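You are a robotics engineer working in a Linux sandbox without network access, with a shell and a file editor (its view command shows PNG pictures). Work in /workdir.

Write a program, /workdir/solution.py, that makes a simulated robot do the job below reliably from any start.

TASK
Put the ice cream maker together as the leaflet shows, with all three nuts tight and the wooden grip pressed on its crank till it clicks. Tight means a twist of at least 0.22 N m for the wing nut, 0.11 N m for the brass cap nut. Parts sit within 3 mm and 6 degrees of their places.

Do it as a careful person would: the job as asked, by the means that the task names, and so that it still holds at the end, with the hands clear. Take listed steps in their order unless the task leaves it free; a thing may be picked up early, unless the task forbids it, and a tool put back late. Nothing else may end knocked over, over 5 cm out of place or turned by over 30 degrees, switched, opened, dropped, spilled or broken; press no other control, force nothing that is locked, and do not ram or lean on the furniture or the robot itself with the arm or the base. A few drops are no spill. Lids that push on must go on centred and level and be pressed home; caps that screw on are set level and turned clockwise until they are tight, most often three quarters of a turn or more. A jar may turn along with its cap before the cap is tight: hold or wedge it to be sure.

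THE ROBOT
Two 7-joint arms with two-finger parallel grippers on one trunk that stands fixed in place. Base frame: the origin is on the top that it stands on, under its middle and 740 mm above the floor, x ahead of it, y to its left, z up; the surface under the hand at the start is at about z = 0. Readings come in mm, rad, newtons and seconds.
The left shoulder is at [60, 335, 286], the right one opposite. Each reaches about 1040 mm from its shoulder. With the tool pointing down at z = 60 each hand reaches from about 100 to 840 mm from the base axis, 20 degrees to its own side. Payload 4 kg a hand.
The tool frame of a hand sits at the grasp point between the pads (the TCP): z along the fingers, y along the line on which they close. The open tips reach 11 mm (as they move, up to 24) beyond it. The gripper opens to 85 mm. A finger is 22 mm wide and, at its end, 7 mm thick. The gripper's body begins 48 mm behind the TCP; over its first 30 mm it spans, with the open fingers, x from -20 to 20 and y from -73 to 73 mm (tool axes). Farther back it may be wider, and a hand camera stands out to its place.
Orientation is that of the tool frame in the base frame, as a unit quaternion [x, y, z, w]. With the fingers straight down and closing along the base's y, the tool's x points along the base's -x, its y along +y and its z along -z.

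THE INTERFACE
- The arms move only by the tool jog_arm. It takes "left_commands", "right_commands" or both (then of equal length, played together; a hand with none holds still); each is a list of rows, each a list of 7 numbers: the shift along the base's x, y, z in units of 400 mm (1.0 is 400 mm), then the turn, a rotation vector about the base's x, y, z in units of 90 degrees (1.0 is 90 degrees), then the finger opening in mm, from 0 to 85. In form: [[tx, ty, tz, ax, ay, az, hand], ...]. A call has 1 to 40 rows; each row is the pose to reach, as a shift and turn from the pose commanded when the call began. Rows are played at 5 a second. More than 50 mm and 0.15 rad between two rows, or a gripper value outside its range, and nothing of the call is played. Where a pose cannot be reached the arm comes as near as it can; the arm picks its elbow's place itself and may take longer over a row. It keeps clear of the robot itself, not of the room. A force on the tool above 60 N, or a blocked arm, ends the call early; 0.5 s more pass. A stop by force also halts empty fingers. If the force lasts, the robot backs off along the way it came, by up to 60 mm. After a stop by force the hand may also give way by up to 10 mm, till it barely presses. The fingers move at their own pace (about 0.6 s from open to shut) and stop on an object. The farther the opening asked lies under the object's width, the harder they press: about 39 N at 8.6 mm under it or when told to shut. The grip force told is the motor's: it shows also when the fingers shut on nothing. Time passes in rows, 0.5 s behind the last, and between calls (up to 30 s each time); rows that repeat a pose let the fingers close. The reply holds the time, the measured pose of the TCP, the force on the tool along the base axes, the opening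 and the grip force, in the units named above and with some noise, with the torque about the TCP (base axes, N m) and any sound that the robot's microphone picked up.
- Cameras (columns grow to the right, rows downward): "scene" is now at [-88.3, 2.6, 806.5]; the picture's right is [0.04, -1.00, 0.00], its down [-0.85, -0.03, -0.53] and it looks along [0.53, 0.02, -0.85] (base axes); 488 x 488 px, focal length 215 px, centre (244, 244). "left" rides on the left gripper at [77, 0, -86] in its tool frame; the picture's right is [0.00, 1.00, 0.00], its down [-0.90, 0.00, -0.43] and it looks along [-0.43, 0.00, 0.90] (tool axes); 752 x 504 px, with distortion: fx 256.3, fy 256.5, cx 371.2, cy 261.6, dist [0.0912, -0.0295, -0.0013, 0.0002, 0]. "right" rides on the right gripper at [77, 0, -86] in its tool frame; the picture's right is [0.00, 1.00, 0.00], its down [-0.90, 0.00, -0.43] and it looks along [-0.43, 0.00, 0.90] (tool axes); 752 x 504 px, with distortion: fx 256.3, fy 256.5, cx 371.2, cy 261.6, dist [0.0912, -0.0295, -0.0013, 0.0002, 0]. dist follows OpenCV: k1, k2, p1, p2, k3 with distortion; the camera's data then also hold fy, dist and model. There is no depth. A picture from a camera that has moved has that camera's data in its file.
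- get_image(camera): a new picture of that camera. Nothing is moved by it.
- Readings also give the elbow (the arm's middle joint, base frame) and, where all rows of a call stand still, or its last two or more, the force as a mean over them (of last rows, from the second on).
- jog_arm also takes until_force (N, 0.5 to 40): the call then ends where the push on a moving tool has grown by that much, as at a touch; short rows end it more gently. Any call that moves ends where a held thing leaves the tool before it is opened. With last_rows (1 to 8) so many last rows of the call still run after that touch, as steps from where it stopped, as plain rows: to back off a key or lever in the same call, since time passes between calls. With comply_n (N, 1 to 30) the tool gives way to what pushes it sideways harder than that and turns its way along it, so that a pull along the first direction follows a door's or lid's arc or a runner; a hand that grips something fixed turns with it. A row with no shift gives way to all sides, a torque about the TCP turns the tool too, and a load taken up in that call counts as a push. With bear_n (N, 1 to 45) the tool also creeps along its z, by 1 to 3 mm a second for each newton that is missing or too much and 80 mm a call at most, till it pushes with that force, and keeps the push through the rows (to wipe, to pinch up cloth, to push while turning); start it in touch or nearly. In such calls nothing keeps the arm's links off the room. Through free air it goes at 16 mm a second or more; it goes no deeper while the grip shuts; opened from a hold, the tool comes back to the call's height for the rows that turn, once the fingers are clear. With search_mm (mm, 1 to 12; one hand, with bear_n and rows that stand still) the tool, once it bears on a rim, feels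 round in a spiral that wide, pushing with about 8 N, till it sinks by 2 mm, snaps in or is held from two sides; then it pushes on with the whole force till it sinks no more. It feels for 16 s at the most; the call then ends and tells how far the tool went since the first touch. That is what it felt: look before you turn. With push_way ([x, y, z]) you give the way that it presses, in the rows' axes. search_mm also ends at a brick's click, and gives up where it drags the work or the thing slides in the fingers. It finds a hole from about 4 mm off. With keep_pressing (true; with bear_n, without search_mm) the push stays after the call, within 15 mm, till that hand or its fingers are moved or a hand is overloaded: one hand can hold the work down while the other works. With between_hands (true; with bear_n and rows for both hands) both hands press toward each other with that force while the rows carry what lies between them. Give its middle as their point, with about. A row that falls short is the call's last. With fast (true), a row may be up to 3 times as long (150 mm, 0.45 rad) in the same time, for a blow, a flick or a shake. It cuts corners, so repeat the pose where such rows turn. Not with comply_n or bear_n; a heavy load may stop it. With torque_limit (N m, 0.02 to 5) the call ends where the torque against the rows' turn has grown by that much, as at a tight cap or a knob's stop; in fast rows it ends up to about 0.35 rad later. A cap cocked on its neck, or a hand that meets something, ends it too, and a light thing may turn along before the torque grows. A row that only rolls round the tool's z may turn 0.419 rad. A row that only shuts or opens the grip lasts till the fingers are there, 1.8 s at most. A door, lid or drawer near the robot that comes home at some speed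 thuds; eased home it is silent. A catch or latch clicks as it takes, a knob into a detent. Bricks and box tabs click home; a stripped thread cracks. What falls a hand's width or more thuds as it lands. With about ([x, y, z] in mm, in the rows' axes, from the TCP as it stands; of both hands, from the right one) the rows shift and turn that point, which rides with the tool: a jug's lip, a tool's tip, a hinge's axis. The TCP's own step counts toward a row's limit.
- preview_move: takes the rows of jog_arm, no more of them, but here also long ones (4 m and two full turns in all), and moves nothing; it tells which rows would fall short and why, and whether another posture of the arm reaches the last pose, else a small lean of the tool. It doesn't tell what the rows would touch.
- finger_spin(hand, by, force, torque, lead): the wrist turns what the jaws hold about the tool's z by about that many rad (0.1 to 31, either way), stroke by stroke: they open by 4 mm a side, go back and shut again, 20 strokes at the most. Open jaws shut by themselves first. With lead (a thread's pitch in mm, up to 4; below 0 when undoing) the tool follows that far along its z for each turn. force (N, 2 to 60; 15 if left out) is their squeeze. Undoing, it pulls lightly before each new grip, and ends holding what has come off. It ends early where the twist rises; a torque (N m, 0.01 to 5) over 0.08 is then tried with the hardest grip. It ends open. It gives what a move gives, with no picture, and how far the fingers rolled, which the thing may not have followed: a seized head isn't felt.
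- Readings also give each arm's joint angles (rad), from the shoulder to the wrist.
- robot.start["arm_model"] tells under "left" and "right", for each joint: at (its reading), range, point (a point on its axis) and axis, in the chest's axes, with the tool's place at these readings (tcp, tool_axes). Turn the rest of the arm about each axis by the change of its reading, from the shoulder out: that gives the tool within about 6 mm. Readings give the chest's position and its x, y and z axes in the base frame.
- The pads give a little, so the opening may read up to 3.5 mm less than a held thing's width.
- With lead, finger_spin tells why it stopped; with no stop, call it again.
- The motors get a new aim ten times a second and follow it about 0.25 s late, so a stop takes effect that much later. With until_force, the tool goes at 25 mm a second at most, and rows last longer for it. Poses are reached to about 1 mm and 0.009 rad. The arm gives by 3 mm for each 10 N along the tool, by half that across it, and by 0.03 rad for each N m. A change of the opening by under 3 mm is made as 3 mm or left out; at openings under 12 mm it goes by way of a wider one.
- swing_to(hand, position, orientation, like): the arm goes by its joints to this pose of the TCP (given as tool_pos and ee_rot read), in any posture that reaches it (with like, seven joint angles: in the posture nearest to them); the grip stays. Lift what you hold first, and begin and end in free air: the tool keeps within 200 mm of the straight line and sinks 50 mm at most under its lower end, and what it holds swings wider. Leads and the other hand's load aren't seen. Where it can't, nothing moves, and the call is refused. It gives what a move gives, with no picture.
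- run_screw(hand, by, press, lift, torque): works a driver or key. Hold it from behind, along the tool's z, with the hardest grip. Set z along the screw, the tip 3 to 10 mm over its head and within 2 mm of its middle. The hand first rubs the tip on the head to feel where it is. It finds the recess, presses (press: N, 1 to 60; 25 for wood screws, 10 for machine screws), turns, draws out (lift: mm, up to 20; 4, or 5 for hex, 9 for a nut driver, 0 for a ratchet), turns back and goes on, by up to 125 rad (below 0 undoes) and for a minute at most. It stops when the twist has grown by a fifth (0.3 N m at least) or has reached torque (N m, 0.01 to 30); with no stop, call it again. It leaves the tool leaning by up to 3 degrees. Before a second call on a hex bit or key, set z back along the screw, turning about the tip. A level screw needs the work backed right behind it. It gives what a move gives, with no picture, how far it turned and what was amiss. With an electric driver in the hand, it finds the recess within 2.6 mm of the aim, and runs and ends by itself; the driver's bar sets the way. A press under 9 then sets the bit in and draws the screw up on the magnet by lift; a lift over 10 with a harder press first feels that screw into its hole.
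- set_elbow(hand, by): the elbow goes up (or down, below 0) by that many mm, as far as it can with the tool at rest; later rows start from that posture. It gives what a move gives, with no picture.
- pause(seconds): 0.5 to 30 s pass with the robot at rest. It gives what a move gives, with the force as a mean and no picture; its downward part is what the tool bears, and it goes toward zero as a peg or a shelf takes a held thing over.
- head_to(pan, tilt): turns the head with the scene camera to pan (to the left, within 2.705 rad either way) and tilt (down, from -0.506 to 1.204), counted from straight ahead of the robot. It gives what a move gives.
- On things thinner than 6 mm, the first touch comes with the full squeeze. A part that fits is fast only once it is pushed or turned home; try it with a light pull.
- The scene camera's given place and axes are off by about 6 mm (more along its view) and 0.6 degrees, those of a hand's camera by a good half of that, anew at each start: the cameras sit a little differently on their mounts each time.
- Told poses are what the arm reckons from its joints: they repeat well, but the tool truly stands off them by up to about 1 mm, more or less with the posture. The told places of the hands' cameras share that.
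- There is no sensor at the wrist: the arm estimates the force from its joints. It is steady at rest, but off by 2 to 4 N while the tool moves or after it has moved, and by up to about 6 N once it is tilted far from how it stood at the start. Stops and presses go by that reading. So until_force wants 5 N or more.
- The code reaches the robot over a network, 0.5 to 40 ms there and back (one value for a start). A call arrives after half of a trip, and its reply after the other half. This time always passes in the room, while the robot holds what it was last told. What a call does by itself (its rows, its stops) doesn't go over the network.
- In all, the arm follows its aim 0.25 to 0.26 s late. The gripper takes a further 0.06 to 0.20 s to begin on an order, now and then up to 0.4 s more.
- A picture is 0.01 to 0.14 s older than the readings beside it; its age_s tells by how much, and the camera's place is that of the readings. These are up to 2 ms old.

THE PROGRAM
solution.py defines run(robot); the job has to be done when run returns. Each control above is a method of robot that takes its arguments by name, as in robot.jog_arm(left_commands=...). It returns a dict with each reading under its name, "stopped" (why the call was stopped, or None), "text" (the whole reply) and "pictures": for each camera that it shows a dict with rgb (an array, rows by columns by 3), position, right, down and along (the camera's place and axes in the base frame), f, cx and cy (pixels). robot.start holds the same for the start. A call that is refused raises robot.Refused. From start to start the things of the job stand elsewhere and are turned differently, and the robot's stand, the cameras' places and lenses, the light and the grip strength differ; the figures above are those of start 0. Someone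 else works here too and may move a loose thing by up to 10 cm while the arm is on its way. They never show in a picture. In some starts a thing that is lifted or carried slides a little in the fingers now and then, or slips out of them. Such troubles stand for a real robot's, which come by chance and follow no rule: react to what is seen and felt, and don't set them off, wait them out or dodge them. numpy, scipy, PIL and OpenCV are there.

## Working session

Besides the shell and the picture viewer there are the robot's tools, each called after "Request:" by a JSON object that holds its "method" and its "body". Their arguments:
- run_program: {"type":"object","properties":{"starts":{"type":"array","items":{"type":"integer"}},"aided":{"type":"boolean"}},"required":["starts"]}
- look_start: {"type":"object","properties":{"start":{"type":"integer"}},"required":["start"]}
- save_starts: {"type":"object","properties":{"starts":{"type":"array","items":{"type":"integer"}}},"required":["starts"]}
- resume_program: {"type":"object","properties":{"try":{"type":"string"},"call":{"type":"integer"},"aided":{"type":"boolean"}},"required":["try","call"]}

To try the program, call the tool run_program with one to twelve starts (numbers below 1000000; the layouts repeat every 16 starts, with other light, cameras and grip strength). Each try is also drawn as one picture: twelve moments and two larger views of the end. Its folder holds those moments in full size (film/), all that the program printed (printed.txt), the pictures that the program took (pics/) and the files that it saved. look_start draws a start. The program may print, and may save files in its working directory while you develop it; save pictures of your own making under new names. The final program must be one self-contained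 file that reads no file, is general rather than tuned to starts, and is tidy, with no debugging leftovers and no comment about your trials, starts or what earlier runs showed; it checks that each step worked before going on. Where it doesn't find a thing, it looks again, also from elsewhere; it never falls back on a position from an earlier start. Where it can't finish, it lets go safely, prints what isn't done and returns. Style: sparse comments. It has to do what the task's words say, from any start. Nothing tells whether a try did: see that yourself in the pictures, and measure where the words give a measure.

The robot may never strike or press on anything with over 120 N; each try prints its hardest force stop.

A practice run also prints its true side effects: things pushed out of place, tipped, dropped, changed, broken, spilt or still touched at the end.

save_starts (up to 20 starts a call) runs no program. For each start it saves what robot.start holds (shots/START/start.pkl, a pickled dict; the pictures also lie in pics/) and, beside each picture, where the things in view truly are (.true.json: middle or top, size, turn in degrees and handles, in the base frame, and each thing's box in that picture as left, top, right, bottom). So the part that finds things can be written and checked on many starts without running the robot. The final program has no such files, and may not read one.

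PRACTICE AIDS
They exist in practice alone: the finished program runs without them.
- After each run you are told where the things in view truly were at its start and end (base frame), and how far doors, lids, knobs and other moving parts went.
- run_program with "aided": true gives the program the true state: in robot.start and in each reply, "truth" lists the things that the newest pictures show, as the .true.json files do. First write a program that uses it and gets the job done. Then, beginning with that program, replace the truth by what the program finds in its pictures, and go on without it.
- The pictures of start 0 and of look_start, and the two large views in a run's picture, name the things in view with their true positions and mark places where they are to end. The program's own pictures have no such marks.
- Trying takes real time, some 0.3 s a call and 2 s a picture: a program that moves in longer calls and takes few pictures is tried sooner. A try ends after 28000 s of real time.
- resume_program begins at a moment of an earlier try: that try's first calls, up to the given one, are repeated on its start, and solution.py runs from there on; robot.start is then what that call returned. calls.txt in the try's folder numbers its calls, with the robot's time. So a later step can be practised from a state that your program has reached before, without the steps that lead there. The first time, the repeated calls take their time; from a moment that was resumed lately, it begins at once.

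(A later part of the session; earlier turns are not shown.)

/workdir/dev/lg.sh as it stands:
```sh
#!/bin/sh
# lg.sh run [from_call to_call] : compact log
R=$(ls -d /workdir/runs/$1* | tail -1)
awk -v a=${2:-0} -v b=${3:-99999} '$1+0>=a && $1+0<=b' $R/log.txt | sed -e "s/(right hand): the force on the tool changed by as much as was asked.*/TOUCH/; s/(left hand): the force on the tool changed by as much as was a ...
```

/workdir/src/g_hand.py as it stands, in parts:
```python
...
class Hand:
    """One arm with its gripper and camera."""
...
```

Request:
{"method": "run_program", "body": {"starts": [26,17,20,16,18,19], "aided": true}}

```text
start 26: the program ran to its end; ended at 1361 s after 530 calls; force stops 0; side effects: none; picture: runs/043_start26/film.png
truly, at the start (base frame, mm): ice cream pail middle [311.0, -170.0, 104.0], turned 135.0 degrees; cream can middle [135.0, -48.0, 78.0], turned 133.0 degrees; dasher middle [330.0, 24.0, 32.0], turned 75.0 degrees; can lid middle [498.0, -294.0, 21.0], turned 135.0 degrees; cross frame middle [674.0, -339.0, 29.0], turned 44.0 degrees; crank arm middle [569.0, -234.0, 26.0], turned 135.0 degrees; wing nut middle [721.0, -374.0, 8.0], turned 110.0 degrees; wing nut middle [655.0, -130.0, 16.0], turned 25.0 degrees; brass cap nut middle [534.0, -43.0, 10.0], turned -162.0 degrees; crank grip middle [717.0, -167.0, 16.0], turned 45.0 degrees; ice cream maker leaflet middle [370.0, -550.0, 133.0], turned 139.0 degrees
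truly, at the end (base frame, mm): ice cream pail middle [311.0, -170.0, 104.0], turned 135.0 degrees; cream can middle [311.0, -169.0, 89.0], turned -31.0 degrees; dasher middle [305.0, -171.0, 123.0], turned -138.0 degrees; can lid middle [268.0, -174.0, 185.0], turned 45.0 degrees; cross frame middle [674.0, -339.0, 29.0], turned 44.0 degrees; crank arm middle [569.0, -234.0, 26.0], turned 135.0 degrees; wing nut middle [655.0, -130.0, 16.0], turned 25.0 degrees; brass cap nut middle [534.0, -43.0, 10.0], turned -162.0 degrees; crank grip middle [717.0, -167.0, 16.0], turned 45.0 degrees; ice cream maker leaflet middle [370.0, -550.0, 133.0], turned 139.0 degrees
Trouble in pressing the lid on: the lid does not go in
Trouble in pressing the lid on: the lid is not to be found
Trouble in pressing the lid on: the lid is not to be found
Trouble in pressing the lid on: the lid is not to be found
Not done: pressing the lid on, putting the frame on, tightening wing nut 1, tightening wing nut 2, putting the crank on, tightening the cap nut, pressing the grip on

start 17: the program ran to its end; ended at 2840 s after 965 calls; force stops 0; side effects: none; picture: runs/043_start17/film.png
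truly, at the start (base frame, mm): ice cream pail middle [346.0, -134.0, 104.0], turned 135.0 degrees; cream can middle [173.0, 32.0, 81.0], turned 9.0 degrees; dasher middle [325.0, -3.0, 32.0], turned -79.0 degrees; can lid middle [518.0, -282.0, 21.0], turned 36.0 degrees; cross frame middle [687.0, -298.0, 29.0], turned -135.0 degrees; crank arm middle [626.0, -250.0, 26.0], turned 131.0 degrees; wing nut middle [787.0, -281.0, 8.0], turned -107.0 degrees; wing nut middle [741.0, -185.0, 16.0], turned -128.0 degrees; brass cap nut middle [626.0, -94.0, 18.0], turned -150.0 degrees; crank grip middle [677.0, -52.0, 16.0], turned 21.0 degrees; ice cream maker leaflet middle [399.0, -529.0, 133.0], turned 136.0 degrees
truly, at the end (base frame, mm): ice cream pail middle [347.0, -135.0, 104.0], turned 135.0 degrees; cream can middle [348.0, -135.0, 89.0], turned -40.0 degrees; dasher middle [348.0, -135.0, 123.0], turned 143.0 degrees; can lid middle [348.0, -135.0, 166.0], turned 59.0 degrees; cross frame middle [347.0, -135.0, 192.0], turned -45.0 degrees; crank arm middle [626.0, -250.0, 26.0], turned 131.0 degrees; wing nut middle [173.0, 197.0, 20.0], turned 78.0 degrees; wing nut middle [424.0, -213.0, 205.0], turned 134.0 degrees; brass cap nut middle [626.0, -94.0, 18.0], turned -150.0 degrees; crank grip middle [677.0, -52.0, 16.0], turned 21.0 degrees; ice cream maker leaflet middle [399.0, -529.0, 133.0], turned 136.0 degrees
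truly, parts that move: toaster browning dial turns from 0 (shut) to 250 (open) degrees: 100 at the start, 100 to 100 on the way, 100 at the end; toaster cancel button slides from 0 (shut) to 2 (open) mm: -0 at the start, -0 to -0 on the way, -0 at the end; toaster lever slides from 0 (shut) to 76 (open) mm: -0 at the start, -0 to -0 on the way, -0 at the end
Trouble in tightening wing nut 2: no way to take hold of the crank
Trouble in tightening wing nut 2: the wing nut is not to be made out
Trouble in tightening wing nut 2: no way to take hold of the wing nut
Trouble in tightening wing nut 2: the wing nut is not to be made out
Not done: tightening wing nut 2, putting the crank on, tightening the cap nut, pressing the grip on

start 20: the program ran to its end; ended at 823 s after 332 calls; force stops 0; side effects: none; picture: runs/043_start20/film.png
truly, at the start (base frame, mm): ice cream pail middle [265.0, -101.0, 104.0], turned -135.0 degrees; cream can middle [104.0, 156.0, 81.0], turned 143.0 degrees; dasher middle [74.0, 75.0, 36.0], turned -109.0 degrees; can lid middle [482.0, -261.0, 21.0], turned 93.0 degrees; cross frame middle [676.0, -249.0, 29.0], turned -134.0 degrees; crank arm middle [574.0, -166.0, 26.0], turned 131.0 degrees; wing nut middle [495.0, 147.0, 8.0], turned -106.0 degrees; wing nut middle [539.0, 37.0, 8.0], turned 132.0 degrees; brass cap nut middle [562.0, -73.0, 18.0], turned 166.0 degrees; crank grip middle [488.0, -43.0, 12.0], turned -89.0 degrees; ice cream parts board middle [209.0, 180.0, 9.0], turned 135.0 degrees; ice cream maker leaflet middle [376.0, -483.0, 133.0], turned 135.0 degrees
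truly, at the end (base frame, mm): ice cream pail middle [265.0, -101.0, 104.0], turned -135.0 degrees; cream can middle [266.0, -102.0, 89.0], turned -114.0 degrees; dasher middle [260.0, -100.0, 123.0], turned 143.0 degrees; can lid middle [423.0, -188.0, 19.0], turned 133.0 degrees; cross frame middle [676.0, -249.0, 29.0], turned -134.0 degrees; crank arm middle [574.0, -166.0, 26.0], turned 131.0 degrees; wing nut middle [495.0, 147.0, 8.0], turned -106.0 degrees; wing nut middle [539.0, 37.0, 8.0], turned 132.0 degrees; brass cap nut middle [562.0, -73.0, 18.0], turned 166.0 degrees; crank grip middle [488.0, -43.0, 12.0], turned -89.0 degrees; ice cream maker leaflet middle [376.0, -483.0, 133.0], turned 135.0 degrees
Trouble in putting the dasher in: the dasher does not go in
Trouble in pressing the lid on: no way to bring the lid there
Trouble in pressing the lid on: the right arm did not get there (stopped (right hand): the held thing left the tool; the commanded pose is now the measured one)
Trouble in pressing the lid on: the lid slipped out of the fingers
Trouble in pressing the lid on: no free way for the left arm
Not done: pressing the lid on, putting the frame on, tightening wing nut 1, tightening wing nut 2, putting the crank on, tightening the cap nut, pressing the grip on

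start 16: the program ran to its end; ended at 2009 s after 766 calls; force stops 0; side effects: none; picture: runs/043_start16/film.png
truly, at the start (base frame, mm): ice cream pail middle [346.0, -64.0, 104.0], turned 135.0 degrees; cream can middle [153.0, 159.0, 81.0], turned 58.0 degrees; dasher middle [450.0, 117.0, 32.0], turned 95.0 degrees; can lid middle [511.0, -214.0, 21.0], turned 135.0 degrees; cross frame middle [664.0, -254.0, 29.0], turned -135.0 degrees; crank arm middle [582.0, -155.0, 26.0], turned 135.0 degrees; wing nut middle [779.0, -137.0, 9.0], turned -24.0 degrees; wing nut middle [764.0, -258.0, 8.0], turned 5.0 degrees; brass cap nut middle [533.0, 106.0, 10.0], turned -73.0 degrees; crank grip middle [621.0, 25.0, 12.0], turned 113.0 degrees; ice cream parts board middle [241.0, 205.0, 9.0], turned 134.0 degrees; ice cream maker leaflet middle [384.0, -449.0, 133.0], turned 122.0 degrees
truly, at the end (base frame, mm): ice cream pail middle [346.0, -65.0, 104.0], turned 133.0 degrees; cream can middle [347.0, -65.0, 89.0], turned 97.0 degrees; can lid middle [346.0, -65.0, 166.0], turned -92.0 degrees; cross frame middle [346.0, -64.0, 192.0], turned -47.0 degrees; crank arm middle [371.0, -43.0, 221.0], turned 40.0 degrees; wing nut middle [421.0, -145.0, 205.0], turned 101.0 degrees; wing nut middle [270.0, 15.0, 205.0], turned -104.0 degrees; brass cap nut middle [347.0, -64.0, 226.0], turned -138.0 degrees; crank grip middle [398.0, -21.0, 237.0], turned -33.0 degrees; ice cream maker leaflet middle [384.0, -449.0, 133.0], turned 122.0 degrees
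truly, parts that move: toaster cancel button slides from 0 (shut) to 2 (open) mm: -0 at the start, -0 to -0 on the way, -0 at the end; toaster browning dial turns from 0 (shut) to 250 (open) degrees: 100 at the start, 100 to 100 on the way, 100 at the end; toaster lever slides from 0 (shut) to 76 (open) mm: -0 at the start, -0 to -0 on the way, -0 at the end
Trouble in pressing the lid on: the lid does not go home
The ice cream maker is put together.

start 18: the program ran to its end; ended at 1189 s after 368 calls; force stops 0; side effects: none; picture: runs/043_start18/film.png
truly, at the start (base frame, mm): ice cream pail middle [382.0, -28.0, 104.0], turned 135.0 degrees; cream can middle [200.0, 101.0, 78.0], turned 19.0 degrees; dasher middle [128.0, 388.0, 32.0], turned 62.0 degrees; can lid middle [564.0, -183.0, 21.0], turned 11.0 degrees; cross frame middle [722.0, -192.0, 29.0], turned -135.0 degrees; crank arm middle [640.0, -93.0, 26.0], turned 135.0 degrees; wing nut middle [552.0, 216.0, 8.0], turned 42.0 degrees; wing nut middle [709.0, 59.0, 8.0], turned 160.0 degrees; brass cap nut middle [540.0, 153.0, 10.0], turned 81.0 degrees; crank grip middle [575.0, 9.0, 12.0], turned -3.0 degrees; ice cream maker leaflet middle [448.0, -393.0, 133.0], turned 138.0 degrees; ice cream parts board middle [294.0, 251.0, 9.0], turned 135.0 degrees; ice cream parts board middle [661.0, -131.0, 9.0], turned 135.0 degrees
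truly, at the end (base frame, mm): ice cream pail middle [382.0, -28.0, 104.0], turned 135.0 degrees; cream can middle [383.0, -28.0, 89.0], turned -139.0 degrees; dasher middle [395.0, -93.0, 192.0], turned -170.0 degrees; can lid middle [564.0, -183.0, 21.0], turned 11.0 degrees; cross frame middle [722.0, -192.0, 29.0], turned -135.0 degrees; crank arm middle [640.0, -93.0, 26.0], turned 135.0 degrees; wing nut middle [552.0, 216.0, 8.0], turned 42.0 degrees; wing nut middle [709.0, 59.0, 8.0], turned 160.0 degrees; brass cap nut middle [540.0, 153.0, 10.0], turned 81.0 degrees; crank grip middle [575.0, 9.0, 12.0], turned -3.0 degrees; ice cream maker leaflet middle [448.0, -393.0, 133.0], turned 138.0 degrees
Trouble in putting the dasher in: the dasher is not in its place
Trouble in putting the dasher in: the dasher is not to be found
Trouble in putting the dasher in: the dasher is not to be found
Trouble in putting the dasher in: the dasher is not to be found
Not done: putting the dasher in, pressing the lid on, putting the frame on, tightening wing nut 1, tightening wing nut 2, putting the crank on, tightening the cap nut, pressing the grip on

start 19: the program ran to its end; ended at 1811 s after 712 calls; force stops 0; side effects: none; picture: runs/043_start19/film.png
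truly, at the start (base frame, mm): ice cream pail middle [276.0, -134.0, 104.0], turned 135.0 degrees; cream can middle [142.0, 73.0, 81.0], turned -91.0 degrees; dasher middle [280.0, 122.0, 40.0], turned -99.0 degrees; can lid middle [472.0, -272.0, 21.0], turned 162.0 degrees; cross frame middle [630.0, -328.0, 23.0], turned 63.0 degrees; crank arm middle [534.0, -199.0, 26.0], turned 135.0 degrees; wing nut middle [635.0, -95.0, 9.0], turned -50.0 degrees; wing nut middle [542.0, -58.0, 9.0], turned -152.0 degrees; brass cap nut middle [466.0, 6.0, 10.0], turned 160.0 degrees; crank grip middle [456.0, -106.0, 12.0], turned -162.0 degrees; ice cream maker leaflet middle [345.0, -507.0, 133.0], turned 137.0 degrees; ice cream parts board middle [555.0, -237.0, 9.0], turned 135.0 degrees
truly, at the end (base frame, mm): ice cream pail middle [274.0, -136.0, 104.0], turned 133.0 degrees; cream can middle [274.0, -135.0, 89.0], turned -132.0 degrees; can lid middle [274.0, -135.0, 166.0], turned 120.0 degrees; cross frame middle [274.0, -135.0, 192.0], turned -46.0 degrees; crank arm middle [298.0, -112.0, 221.0], turned 43.0 degrees; wing nut middle [350.0, -216.0, 205.0], turned 42.0 degrees; wing nut middle [198.0, -56.0, 205.0], turned 3.0 degrees; brass cap nut middle [275.0, -134.0, 226.0], turned -62.0 degrees; crank grip middle [323.0, -89.0, 237.0], turned 63.0 degrees; ice cream maker leaflet middle [345.0, -507.0, 133.0], turned 137.0 degrees
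truly, parts that move: toaster browning dial turns from 0 (shut) to 250 (open) degrees: 100 at the start, 100 to 100 on the way, 100 at the end; toaster cancel button slides from 0 (shut) to 2 (open) mm: -0 at the start, -0 to -0 on the way, -0 at the end; toaster lever slides from 0 (shut) to 76 (open) mm: -0 at the start, -0 to -0 on the way, -0 at the end
The ice cream maker is put together.
```

```bash
cd /workdir; dev/sum.sh 043; awk 'NR%6==1' /tmp/mon.txt
```

```text
043_start16: 0:0 1:37 2:73 3:118 4:210 5:248 6:411 7:576 8:617 9:687 END:763 2009s 142
156  376s !!!!! TROUBLE the lid does not go home
043_start17: 0:0 1:37 2:72 3:116 4:164 5:201 6:335 END:964 2840s 289
529 1362s !!!!! TROUBLE no way to take hold of the crank
688 1886s !!!!! TROUBLE the wing nut is not to be made out
782 2192s !!!!! TROUBLE no way to take hold of the wing nut
962 2827s !!!!! TROUBLE the wing nut is not to be made out
043_start18: 0:0 1:37 2:71 END:368 1168s 261
123  296s !!!!! TROUBLE the dasher is not in its place
205  578s !!!!! TROUBLE the dasher is not to be found
286  871s !!!!! TROUBLE the dasher is not to be found
367 1168s !!!!! TROUBLE the dasher is not to be found
043_start19: 0:0 1:37 2:71 3:117 4:160 5:197 6:353 7:520 8:560 9:632 END:711 1811s 130
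043_start20: 0:0 1:39 2:73 3:191 END:332 822s 98
116  298s !!!!! TROUBLE the dasher does not go in
214  504s !!!!! TROUBLE no way to bring the lid there
286  678s !!!!! TROUBLE the lid slipped out of the fingers
331  822s !!!!! TROUBLE no free way for the left arm
043_start26: 0:0 1:39 2:97 3:143 END:530 1354s 144
247  531s !!!!! TROUBLE the lid does not go in
341  795s !!!!! TROUBLE the lid is not to be found
448 1104s !!!!! TROUBLE the lid is not to be found
529 1354s !!!!! TROUBLE the lid is not to be foundawk: fatal: cannot open file `/tmp/mon.txt' for reading: No such file or directory
```

View /workdir/runs/043_start19/film.png

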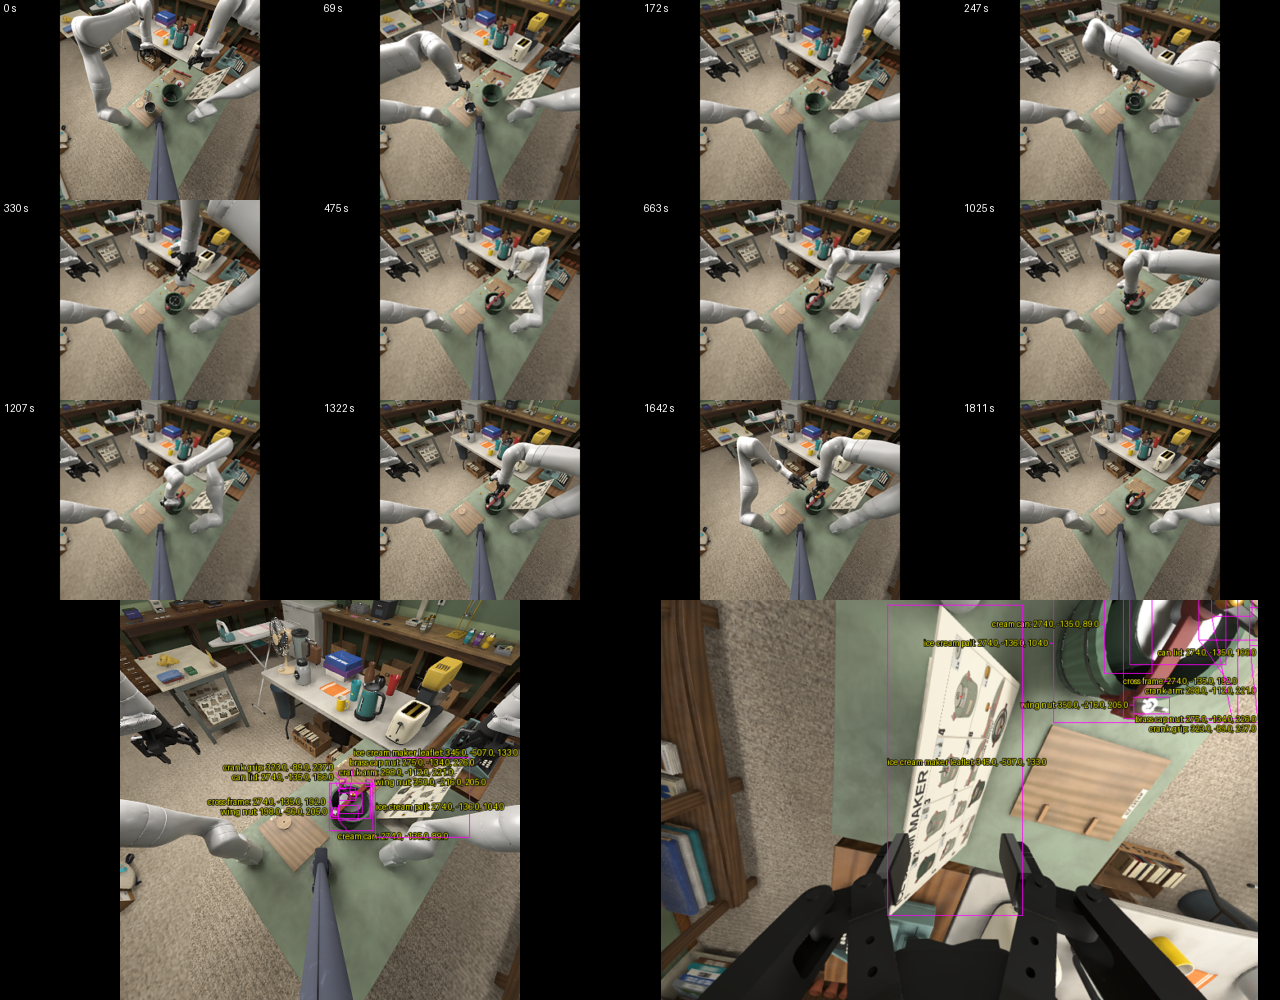

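```bash
cd /workdir
X='jog_arm|STATE|study|pick|check_hold' W=150 dev/lg.sh 043_start19 290 720 | sed -e 's/F \[[^]]*\]//' | grep -v -E 'locate frame|find_pail' | cut -c1-150
```

```text
291 599s locate wing nut -> True [ 352.7 -212.8 200.6] yaw 75.7 sup 0.82 like 0.78 
298 616s finger_spin r  [353.2, -212.6, 228.6]  Mz -0.24 w 25.7 [ 0.5 0.1 0.2 2. -0. 1. -2.1] {rolled: 3.089, 'strokes': 2}
302 629s finger_spin r  [353.0, -213.5, 227.9]  Mz 0.01 w 25.9 [-0.2 0.2 -0.7 2. 0.1 1. -1.5] {rolled: 2.374, 'strokes': 2}
306 644s finger_spin r  [352.1, -213.2, 227.0]  Mz 0.04 w 25.7 [-0.2 0.2 -0.7 2. 0.1 1. -1.2] {rolled: 2.88, 'strokes': 2}
310 658s finger_spin r  [353.0, -213.2, 226.5]  Mz -0.18 w 25.9 [-0.2 0.2 -0.7 2. 0.1 1. -1.2] {rolled: 3.037, 'strokes': 2}
314 673s finger_spin r  [352.0, -214.2, 226.8]  Mz -0.11 w 25.9 [-0.2 0.2 -0.7 2. 0.1 1. -1.1] {rolled: 3.142, 'strokes': 2}
318 687s finger_spin r  [353.0, -214.2, 225.5]  Mz -0.11 w 25.9 [-0.2 0.2 -0.7 2. 0.1 1. -1.1] {rolled: 3.142, 'strokes': 2}
322 702s finger_spin r  [352.9, -214.2, 224.1]  Mz -0.12 w 25.7 [-0.2 0.2 -0.7 2. 0.1 1. -1.1] {rolled: 3.142, 'strokes': 2}
326 716s finger_spin r  [352.8, -214.2, 224.0]  Mz -0.09 w 25.9 [-0.2 0.2 -0.7 2. 0.1 1. -1.1] {rolled: 3.142, 'strokes': 2}
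330 731s finger_spin r  [353.3, -214.1, 223.0]  Mz -0.08 w 25.9 [-0.2 0.2 -0.7 2. 0.1 1. -1.1] {rolled: 3.142, 'strokes': 2}
334 746s finger_spin r  [353.1, -214.0, 222.7]  Mz 0.01 w 25.9 [-0.2 0.2 -0.7 2. 0.1 1. -1.1] {rolled: 3.124, 'strokes': 2}
338 760s finger_spin r  [353.6, -214.0, 222.9]  Mz 0.03 w 25.9 [-0.2 0.2 -0.7 2. 0.1 1. -1.1] {rolled: 3.142, 'strokes': 2}
342 775s finger_spin r  [353.8, -214.1, 221.5]  Mz -0.08 w 25.9 [-0.2 0.2 -0.7 2. 0.1 1. -1.1] {rolled: 3.142, 'strokes': 2}
346 806s finger_spin r  [353.4, -213.6, 221.3]  Mz -0.02 w 25.9 [-0.6 0.4 -1.3 2. 0.4 1.1 -0. ] TWIST {rolled: 2.251, 'strokes': 4}
348 821s finger_spin r  [353.2, -213.8, 221.3]  Mz -0.11 w 26.9 [-0.5 0.3 -1.1 2. 0.3 1. -0.5] TWIST {rolled: 0.384, 'strokes': 2}
352 824s locate wing nut -> True [ 353. -213.7 193. ] yaw 36.0 sup 0.76 like 0.51 
353 824s TRUTH [('pail', 276.0, -135.0, 104.0, 135.0, 0), ('can', 277.0, -134.0, 89.0, -131.0, 0), ('dasher', 276.0, -134.0, 123.0, 53.0, 0), ('lid', 
353 824s ===== 6 tightening wing nut 2
363 842s plan wing nut -> [5] left cost 9.5 lean 0/0 pinch [ 0. 0. 17.] w38 at [ 6.5 0. 18.6] [ 590. -108. 16.5] z[-0. -1. 0.] yaw 0.0 
393 915s plan wing nut -> [5] right cost 5.7 lean 45/0 pinch [ 0. 0. 17.] w38 at [ 6.5 0. 18.6] [ 680. -375. 0.] yaw 30.0 
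426 990s plan wing nut -> [5] right cost 0.3 lean 0/-0 pinch [0. 0. 9.] w17 at [ 0. 0. 18.3] final 
442 1013s pin_top -> . [198.1 -57. 207. ] from [ 0.2 -0.8 0. ] eye [ -1.5 0.7 148. ] 
447 1022s feed -> [198.1 -57. 200.6] yaw 44.7 held at [198.4 -57.4 200.8] z[ 0.002 -0.001 1. ] yaw 44.4 
451 1026s locate wing nut -> True [197.8 -57. 200.6] yaw 44.4 sup 0.80 like 0.76 
455 1029s locate wing nut -> True [197.8 -57. 200.6] yaw 44.4 sup 0.83 like 0.78 
460 1042s finger_spin r  [198.0, -56.8, 227.5]  Mz -0.07 w 25.7 [ 1. 0.1 -0.1 2. 0. 1. -2.2] {rolled: 1.833, 'strokes': 2}
464 1056s finger_spin r  [198.6, -57.7, 227.2]  Mz -0.04 w 25.7 [ 0.3 0.2 -0.8 2. 0.1 1. -1.3] {rolled: 2.182, 'strokes': 2}
468 1070s finger_spin r  [198.0, -57.3, 226.4]  Mz -0.07 w 25.7 [ 0.4 0.2 -0.8 2. 0.1 1. -1.2] {rolled: 3.002, 'strokes': 2}
472 1085s finger_spin r  [198.0, -57.4, 226.4]  Mz -0.08 w 25.7 [ 0.4 0.2 -0.8 2. 0.1 1. -1.1] {rolled: 3.089, 'strokes': 2}
476 1099s finger_spin r  [198.2, -57.3, 224.7]  Mz -0.02 w 25.7 [ 0.4 0.2 -0.7 2. 0.1 1. -1.1] {rolled: 3.142, 'strokes': 2}
481 1115s finger_spin r  [197.4, -57.0, 224.3]  Mz -0.2 w 25.7 [ 0.5 0.2 -0.7 2. 0.1 1. -1.1] {rolled: 3.142, 'strokes': 2}
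485 1129s finger_spin r  [198.0, -57.5, 224.4]  Mz -0.06 w 25.9 [ 0.4 0.2 -0.8 2. 0.1 1. -1.1] {rolled: 3.142, 'strokes': 2}
489 1144s finger_spin r  [197.5, -57.5, 224.0]  Mz -0.2 w 25.7 [ 0.4 0.2 -0.7 2. 0.1 1. -1.1] {rolled: 3.142, 'strokes': 2}
493 1158s finger_spin r  [198.5, -56.9, 223.4]  Mz -0.07 w 25.7 [ 0.5 0.2 -0.7 2. 0.1 1. -1.1] {rolled: 3.142, 'strokes': 2}
497 1174s finger_spin r  [197.5, -57.4, 222.8]  Mz 0.12 w 25.7 [ 0.3 0.2 -1. 2. 0.2 1. -1.2] {rolled: 3.142, 'strokes': 2}
501 1188s finger_spin r  [197.8, -57.1, 221.3]  Mz -0.03 w 25.7 [ 0.4 0.2 -0.8 2. 0.1 1. -1.2] {rolled: 3.142, 'strokes': 2}
505 1202s finger_spin r  [198.3, -57.4, 221.2]  Mz -0.04 w 25.7 [ 0.4 0.2 -0.8 2. 0.1 1. -1.1] {rolled: 3.142, 'strokes': 2}
509 1217s finger_spin r  [196.6, -56.9, 220.3]  Mz -0.16 w 25.7 [ 0.4 0.2 -0.7 2. 0.1 1. -1.1] {rolled: 3.142, 'strokes': 2}
513 1235s finger_spin r  [197.7, -57.3, 220.7]  Mz -0.02 w 27.6 [ 0. 0.7 -1.7 2. 0.7 1.3 0.8] TWIST {rolled: 0.367, 'strokes': 2}
515 1247s finger_spin r  [197.5, -56.4, 220.3]  Mz -0.07 w 27.6 [ 0. 0.7 -1.7 2. 0.7 1.3 0.7] TWIST {rolled: 0.017, 'strokes': 2}
519 1251s locate wing nut -> True [198.2 -55.7 193. ] yaw 1.6 sup 0.80 like 0.58 
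520 1251s TRUTH [('pail', 274.0, -136.0, 104.0, 133.0, 0), ('can', 275.0, -135.0, 89.0, -132.0, 0), ('dasher', 274.0, -135.0, 123.0, 52.0, 0), ('lid',
520 1251s ===== 7 putting the crank on
530 1269s plan crank -> [5] right cost 1.0 lean 0/0 pinch [0. 0. 7.] w22 at [ 0. 0. 19.6] final 
547 1303s pin_top -> . [ 273.7 -134.5 226.5] from [0.5 0.2 0. ] eye [-21.2 -25.9 195.6] 
550 1310s feed -> [ 273.7 -134.5 204. ] yaw 51.4 held at [ 272.9 -135.2 220.2] z[ 0.002 -0. 1. ] yaw 51.4 
554 1316s feed -> [ 273.7 -134.5 204. ] yaw 51.4 held at [ 273.9 -133.9 203.4] z[-0.007 -0.009 1. ] yaw 51.3 
559 1321s locate crank -> True [ 272.9 -134.1 204. ] yaw 51.8 sup 0.81 like 0.77 
560 1321s TRUTH [('pail', 274.0, -136.0, 104.0, 133.0, 0), ('can', 275.0, -135.0, 89.0, -132.0, 0), ('dasher', 274.0, -134.0, 123.0, 52.0, 0), ('lid',
560 1321s ===== 8 tightening the cap nut
569 1333s plan cap nut -> [5] left cost 0.1 lean 0/-0 pinch [ 0. 0. 10.] w24 at [ 0. 0. 18.] final 
587 1376s pin_top -> . [ 274.1 -133.6 226.5] from [0.8 0.5 0. ] eye [ -1.2 -1. 151.4] 
592 1385s feed -> [ 274.1 -133.6 222. ] yaw -106.5 held at [ 274.1 -134.5 222.7] z[-0.002 -0.002 1. ] yaw -106.6 
596 1390s locate cap nut -> True [ 274.5 -133.5 222. ] yaw -106.6 sup 0.89 like 0.78 
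596 1390s bracing -> [3] left [15. 75.] 
602 1403s locate cap nut -> True [ 275.2 -134.6 222. ] yaw -106.6 sup 0.90 like 0.77 
610 1422s locate crank -> True [ 272. -129.8 204. ] yaw 47.6 sup 0.69 like 0.58 
615 1477s finger_spin r  [273.1, -134.3, 248.3]  Mz 0.08 w 36.0 [ 0.6 0. -0.2 2. 0. 1.1 -1. ] {rolled: 12.566, 'strokes': 5}
617 1536s finger_spin r  [273.4, -134.4, 246.6]  Mz -0.02 w 37.2 [ 0.4 0. -0.3 2. 0. 1.1 -1. ] {rolled: 12.566, 'strokes': 6}
619 1595s finger_spin r  [273.5, -134.8, 244.2]  Mz -0.11 w 36.7 [ 0.4 0. -0.3 2. 0. 1.1 -1. ] {rolled: 12.566, 'strokes': 6}
621 1620s finger_spin r  [273.7, -133.8, 243.7]  Mz -0.14 w 36.5 [ 0.4 0. -0.4 2. 0. 1.1 0.1] TWIST {rolled: 1.92, 'strokes': 4}
623 1632s finger_spin r  [274.3, -134.2, 244.8]  Mz -0.22 w 35.3 [ 0.4 0.1 -0.4 2. 0. 1.1 -0.1] TWIST {rolled: 0.035, 'strokes': 2}
631 1642s locate cap nut -> True [ 273.2 -134.2 216. ] yaw 141.4 sup 0.88 like 0.72 
632 1642s TRUTH [('pail', 274.0, -136.0, 104.0, 133.0, 0), ('can', 274.0, -135.0, 89.0, -132.0, 0), ('dasher', 274.0, -134.0, 123.0, 33.0, 0), ('lid',
632 1642s ===== 9 pressing the grip on
643 1667s plan grip -> [5] right cost 4.9 lean 25/-0 pinch [ 0. 0. 38.] w26 at [ 0. 0. 17.3] [ 575. -165. 8.] yaw 180.0 (1.6s)
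674 1740s plan grip -> [5] right cost 0.0 lean 0/-0 pinch [ 0. 0. 38.] w26 at [ 0. 0. 17.3] final 
689 1770s locate crank -> True [ 274.4 -132.8 204. ] yaw 42.3 sup 0.89 like 0.77 
689 1770s pin_top -> . [322.7 -88.8 240. ] from [0.2 0.2 0. ] eye [ -2.7 0.2 170.6] 
694 1782s feed -> [322.7 -88.8 212. ] yaw -31.6 held at [322.7 -88.7 213.6] z[-0.004 0.006 1. ] yaw -31.3 
698 1786s locate grip -> True [320.9 -87.9 212. ] yaw -31.3 sup 0.81 like 0.75 
702 1790s locate grip -> True [320.5 -87.8 212. ] yaw -31.3 sup 0.79 like 0.70 
709 1800s locate grip -> True [322.3 -88.6 212. ] yaw -31.3 sup 0.79 like 0.69 
710 1800s TRUTH [('pail', 274.0, -136.0, 104.0, 133.0, 0), ('can', 274.0, -135.0, 89.0, -132.0, 0), ('lid', 274.0, -135.0, 166.0, 120.0, 0), ('frame',
711 1811s END cpu 130
```

```bash
cd /workdir; wc -l src/*.py; cat dev/sum.sh dev/lg.sh dev/job.py dev/mk.py
```

```text
   108 src/a_math.py
   138 src/b_shape.py
   308 src/c_view.py
   116 src/d_arm.py
   245 src/e_parts.py
   137 src/f_find.py
   284 src/g_hand.py
   238 src/h_cell.py
   183 src/i_plan.py
   135 src/j_carry.py
   205 src/k_fit.py
   178 src/l_job.py
  2275 total
#!/bin/sh
# sum.sh run : one line per start
for r in /workdir/runs/$1_*; do echo "$(basename $r): $(grep -E '=====|END' $r/log.txt | awk '{printf "%s:%s ", ($3=="END"?"END":$4), $1} $3=="END" {print $2, $5}')"; grep -E '!!!!!|Error' $r/log.txt | cut -c1-130; done
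#!/bin/sh
# lg.sh run [from_call to_call] : compact log
R=$(ls -d /workdir/runs/$1* | tail -1)
awk -v a=${2:-0} -v b=${3:-99999} '$1+0>=a && $1+0<=b' $R/log.txt | sed -e "s/(right hand): the force on the tool changed by as much as was asked.*/TOUCH/; s/(left hand): the force on the tool changed by as much as was asked.*/TOUCH/; s/{'until_force': \(.\)}/uf\1/; s/  */ /g; s/ z\[ *-*0\.0* *-*0\.0* *1\.0* *\]//; s/, 'push_way': \[0, 0, -1\]//; s/{'by.*'lead': [0-9.]*}//; s/the twist at the wrist rose to the torque asked for/TWIST/; s/'fingers rolled'/rolled/" | grep -v -E "${X:-^$}" | cut -c1-${W:-170}

def _located(r, c, t, v, *a):
    if t.T is not None: snap(v, [(t.kind.shape, t.T)], 'loc_' + t.kind.name); return fmt(t.T) + ' sup %.2f like %.2f' % (support(t.kind.shape, t.T, [v], c.occluders(t)), likeness(t.kind, t.T, [v], c.occluders(t)))
watch(Fitter, 'locate', _located)
watch(Fitter, 'find_pail', lambda r, c, v: (snap(v, [(PAIL, c.pail.T)], 'pail'), fmt(c.pail.T))[1])
watch(globals(), 'pin_top', lambda r, v, p, radius, w: (snap(v, [(Shape([lathe((radius + 1.5, -0.1), (radius + 1.5, 0))]), pose(r))], 'pin'), '%s from %s eye %s' % (r, r - p, v.eye - r))[1])
watch(Fitter, 'feed', lambda r, c, h, *a: 'held at ' + fmt(h.part))
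watch(Fitter, 'bracing', lambda r, c: '%s %s' % (r[0].side, r[1] / DEG))
def truths(*names):
    if 'truth' in PX.start:
        log('   TRUTH', [(t['name'].split()[-1], *t['centre'], t.get('yaw'), t.get('tilt')) for t in PX.get_image(camera='scene')['truth'] if t['centre'][2] > 60 and 'leaflet' not in t['name'] and 'toaster' not in t['name']])
def run(robot):
    c = make(Job, robot); first = 0 if TAG0 is None else 1 + int(TAG0[1:]) if TAG0[0] == 's' and TAG0[1:].isdigit() else 1
    if TAG0 in ('survey', 'examined') and c.pail.T[1, 1] < 0: c.pail.T = c.pail.T @ upright(0, np.pi)
    steps = c.steps(); manage = c.manage
    def managed(name, step):
        k = [s[0] for s in steps].index(name); log('=====', k, name)
        def logged():
            try: step()
            except Trouble as e: log('!!!!! TROUBLE', e); raise
        r = manage(name, logged); truths(); save_state(c, 's%d' % k)
        return r
    c.manage = managed; c.steps = lambda: steps[first:globals().get('LAST', 9) + 1]
    try: c.assemble()
    except Exception: log(traceback.format_exc()[-900:]); print(traceback.format_exc()[-300:])
    log('END cpu %.0f' % time.process_time())
"""mk.py [-r run tag] files... : builds a dev solution.py (src + harness + files)"""
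import sys, glob, base64, pickle, py_compile
a = sys.argv[1:]; head = 'STATE, CALL0 = None, 0\n'
if a and a[0] == '-r':
    b = open(f'/workdir/runs/{a[1]}/state_{a[2]}.pkl', 'rb').read(); n = pickle.loads(b)['call']
    head = f'STATE, CALL0 = {base64.b64encode(b)!r}, {n}\nTAG0 = {a[2]!r}\n'; print('resume', a[1], 'call', n); a = a[3:]
else: head += 'TAG0 = None\n'
s = ''.join(open(f).read() for f in sorted(glob.glob('/workdir/src/*.py'))) + '\n' + head + ''.join(open(f).read() for f in ['/workdir/dev/harness.py', *a])
open('/workdir/solution.py', 'w').write(s); py_compile.compile('/workdir/solution.py', doraise=True)
```

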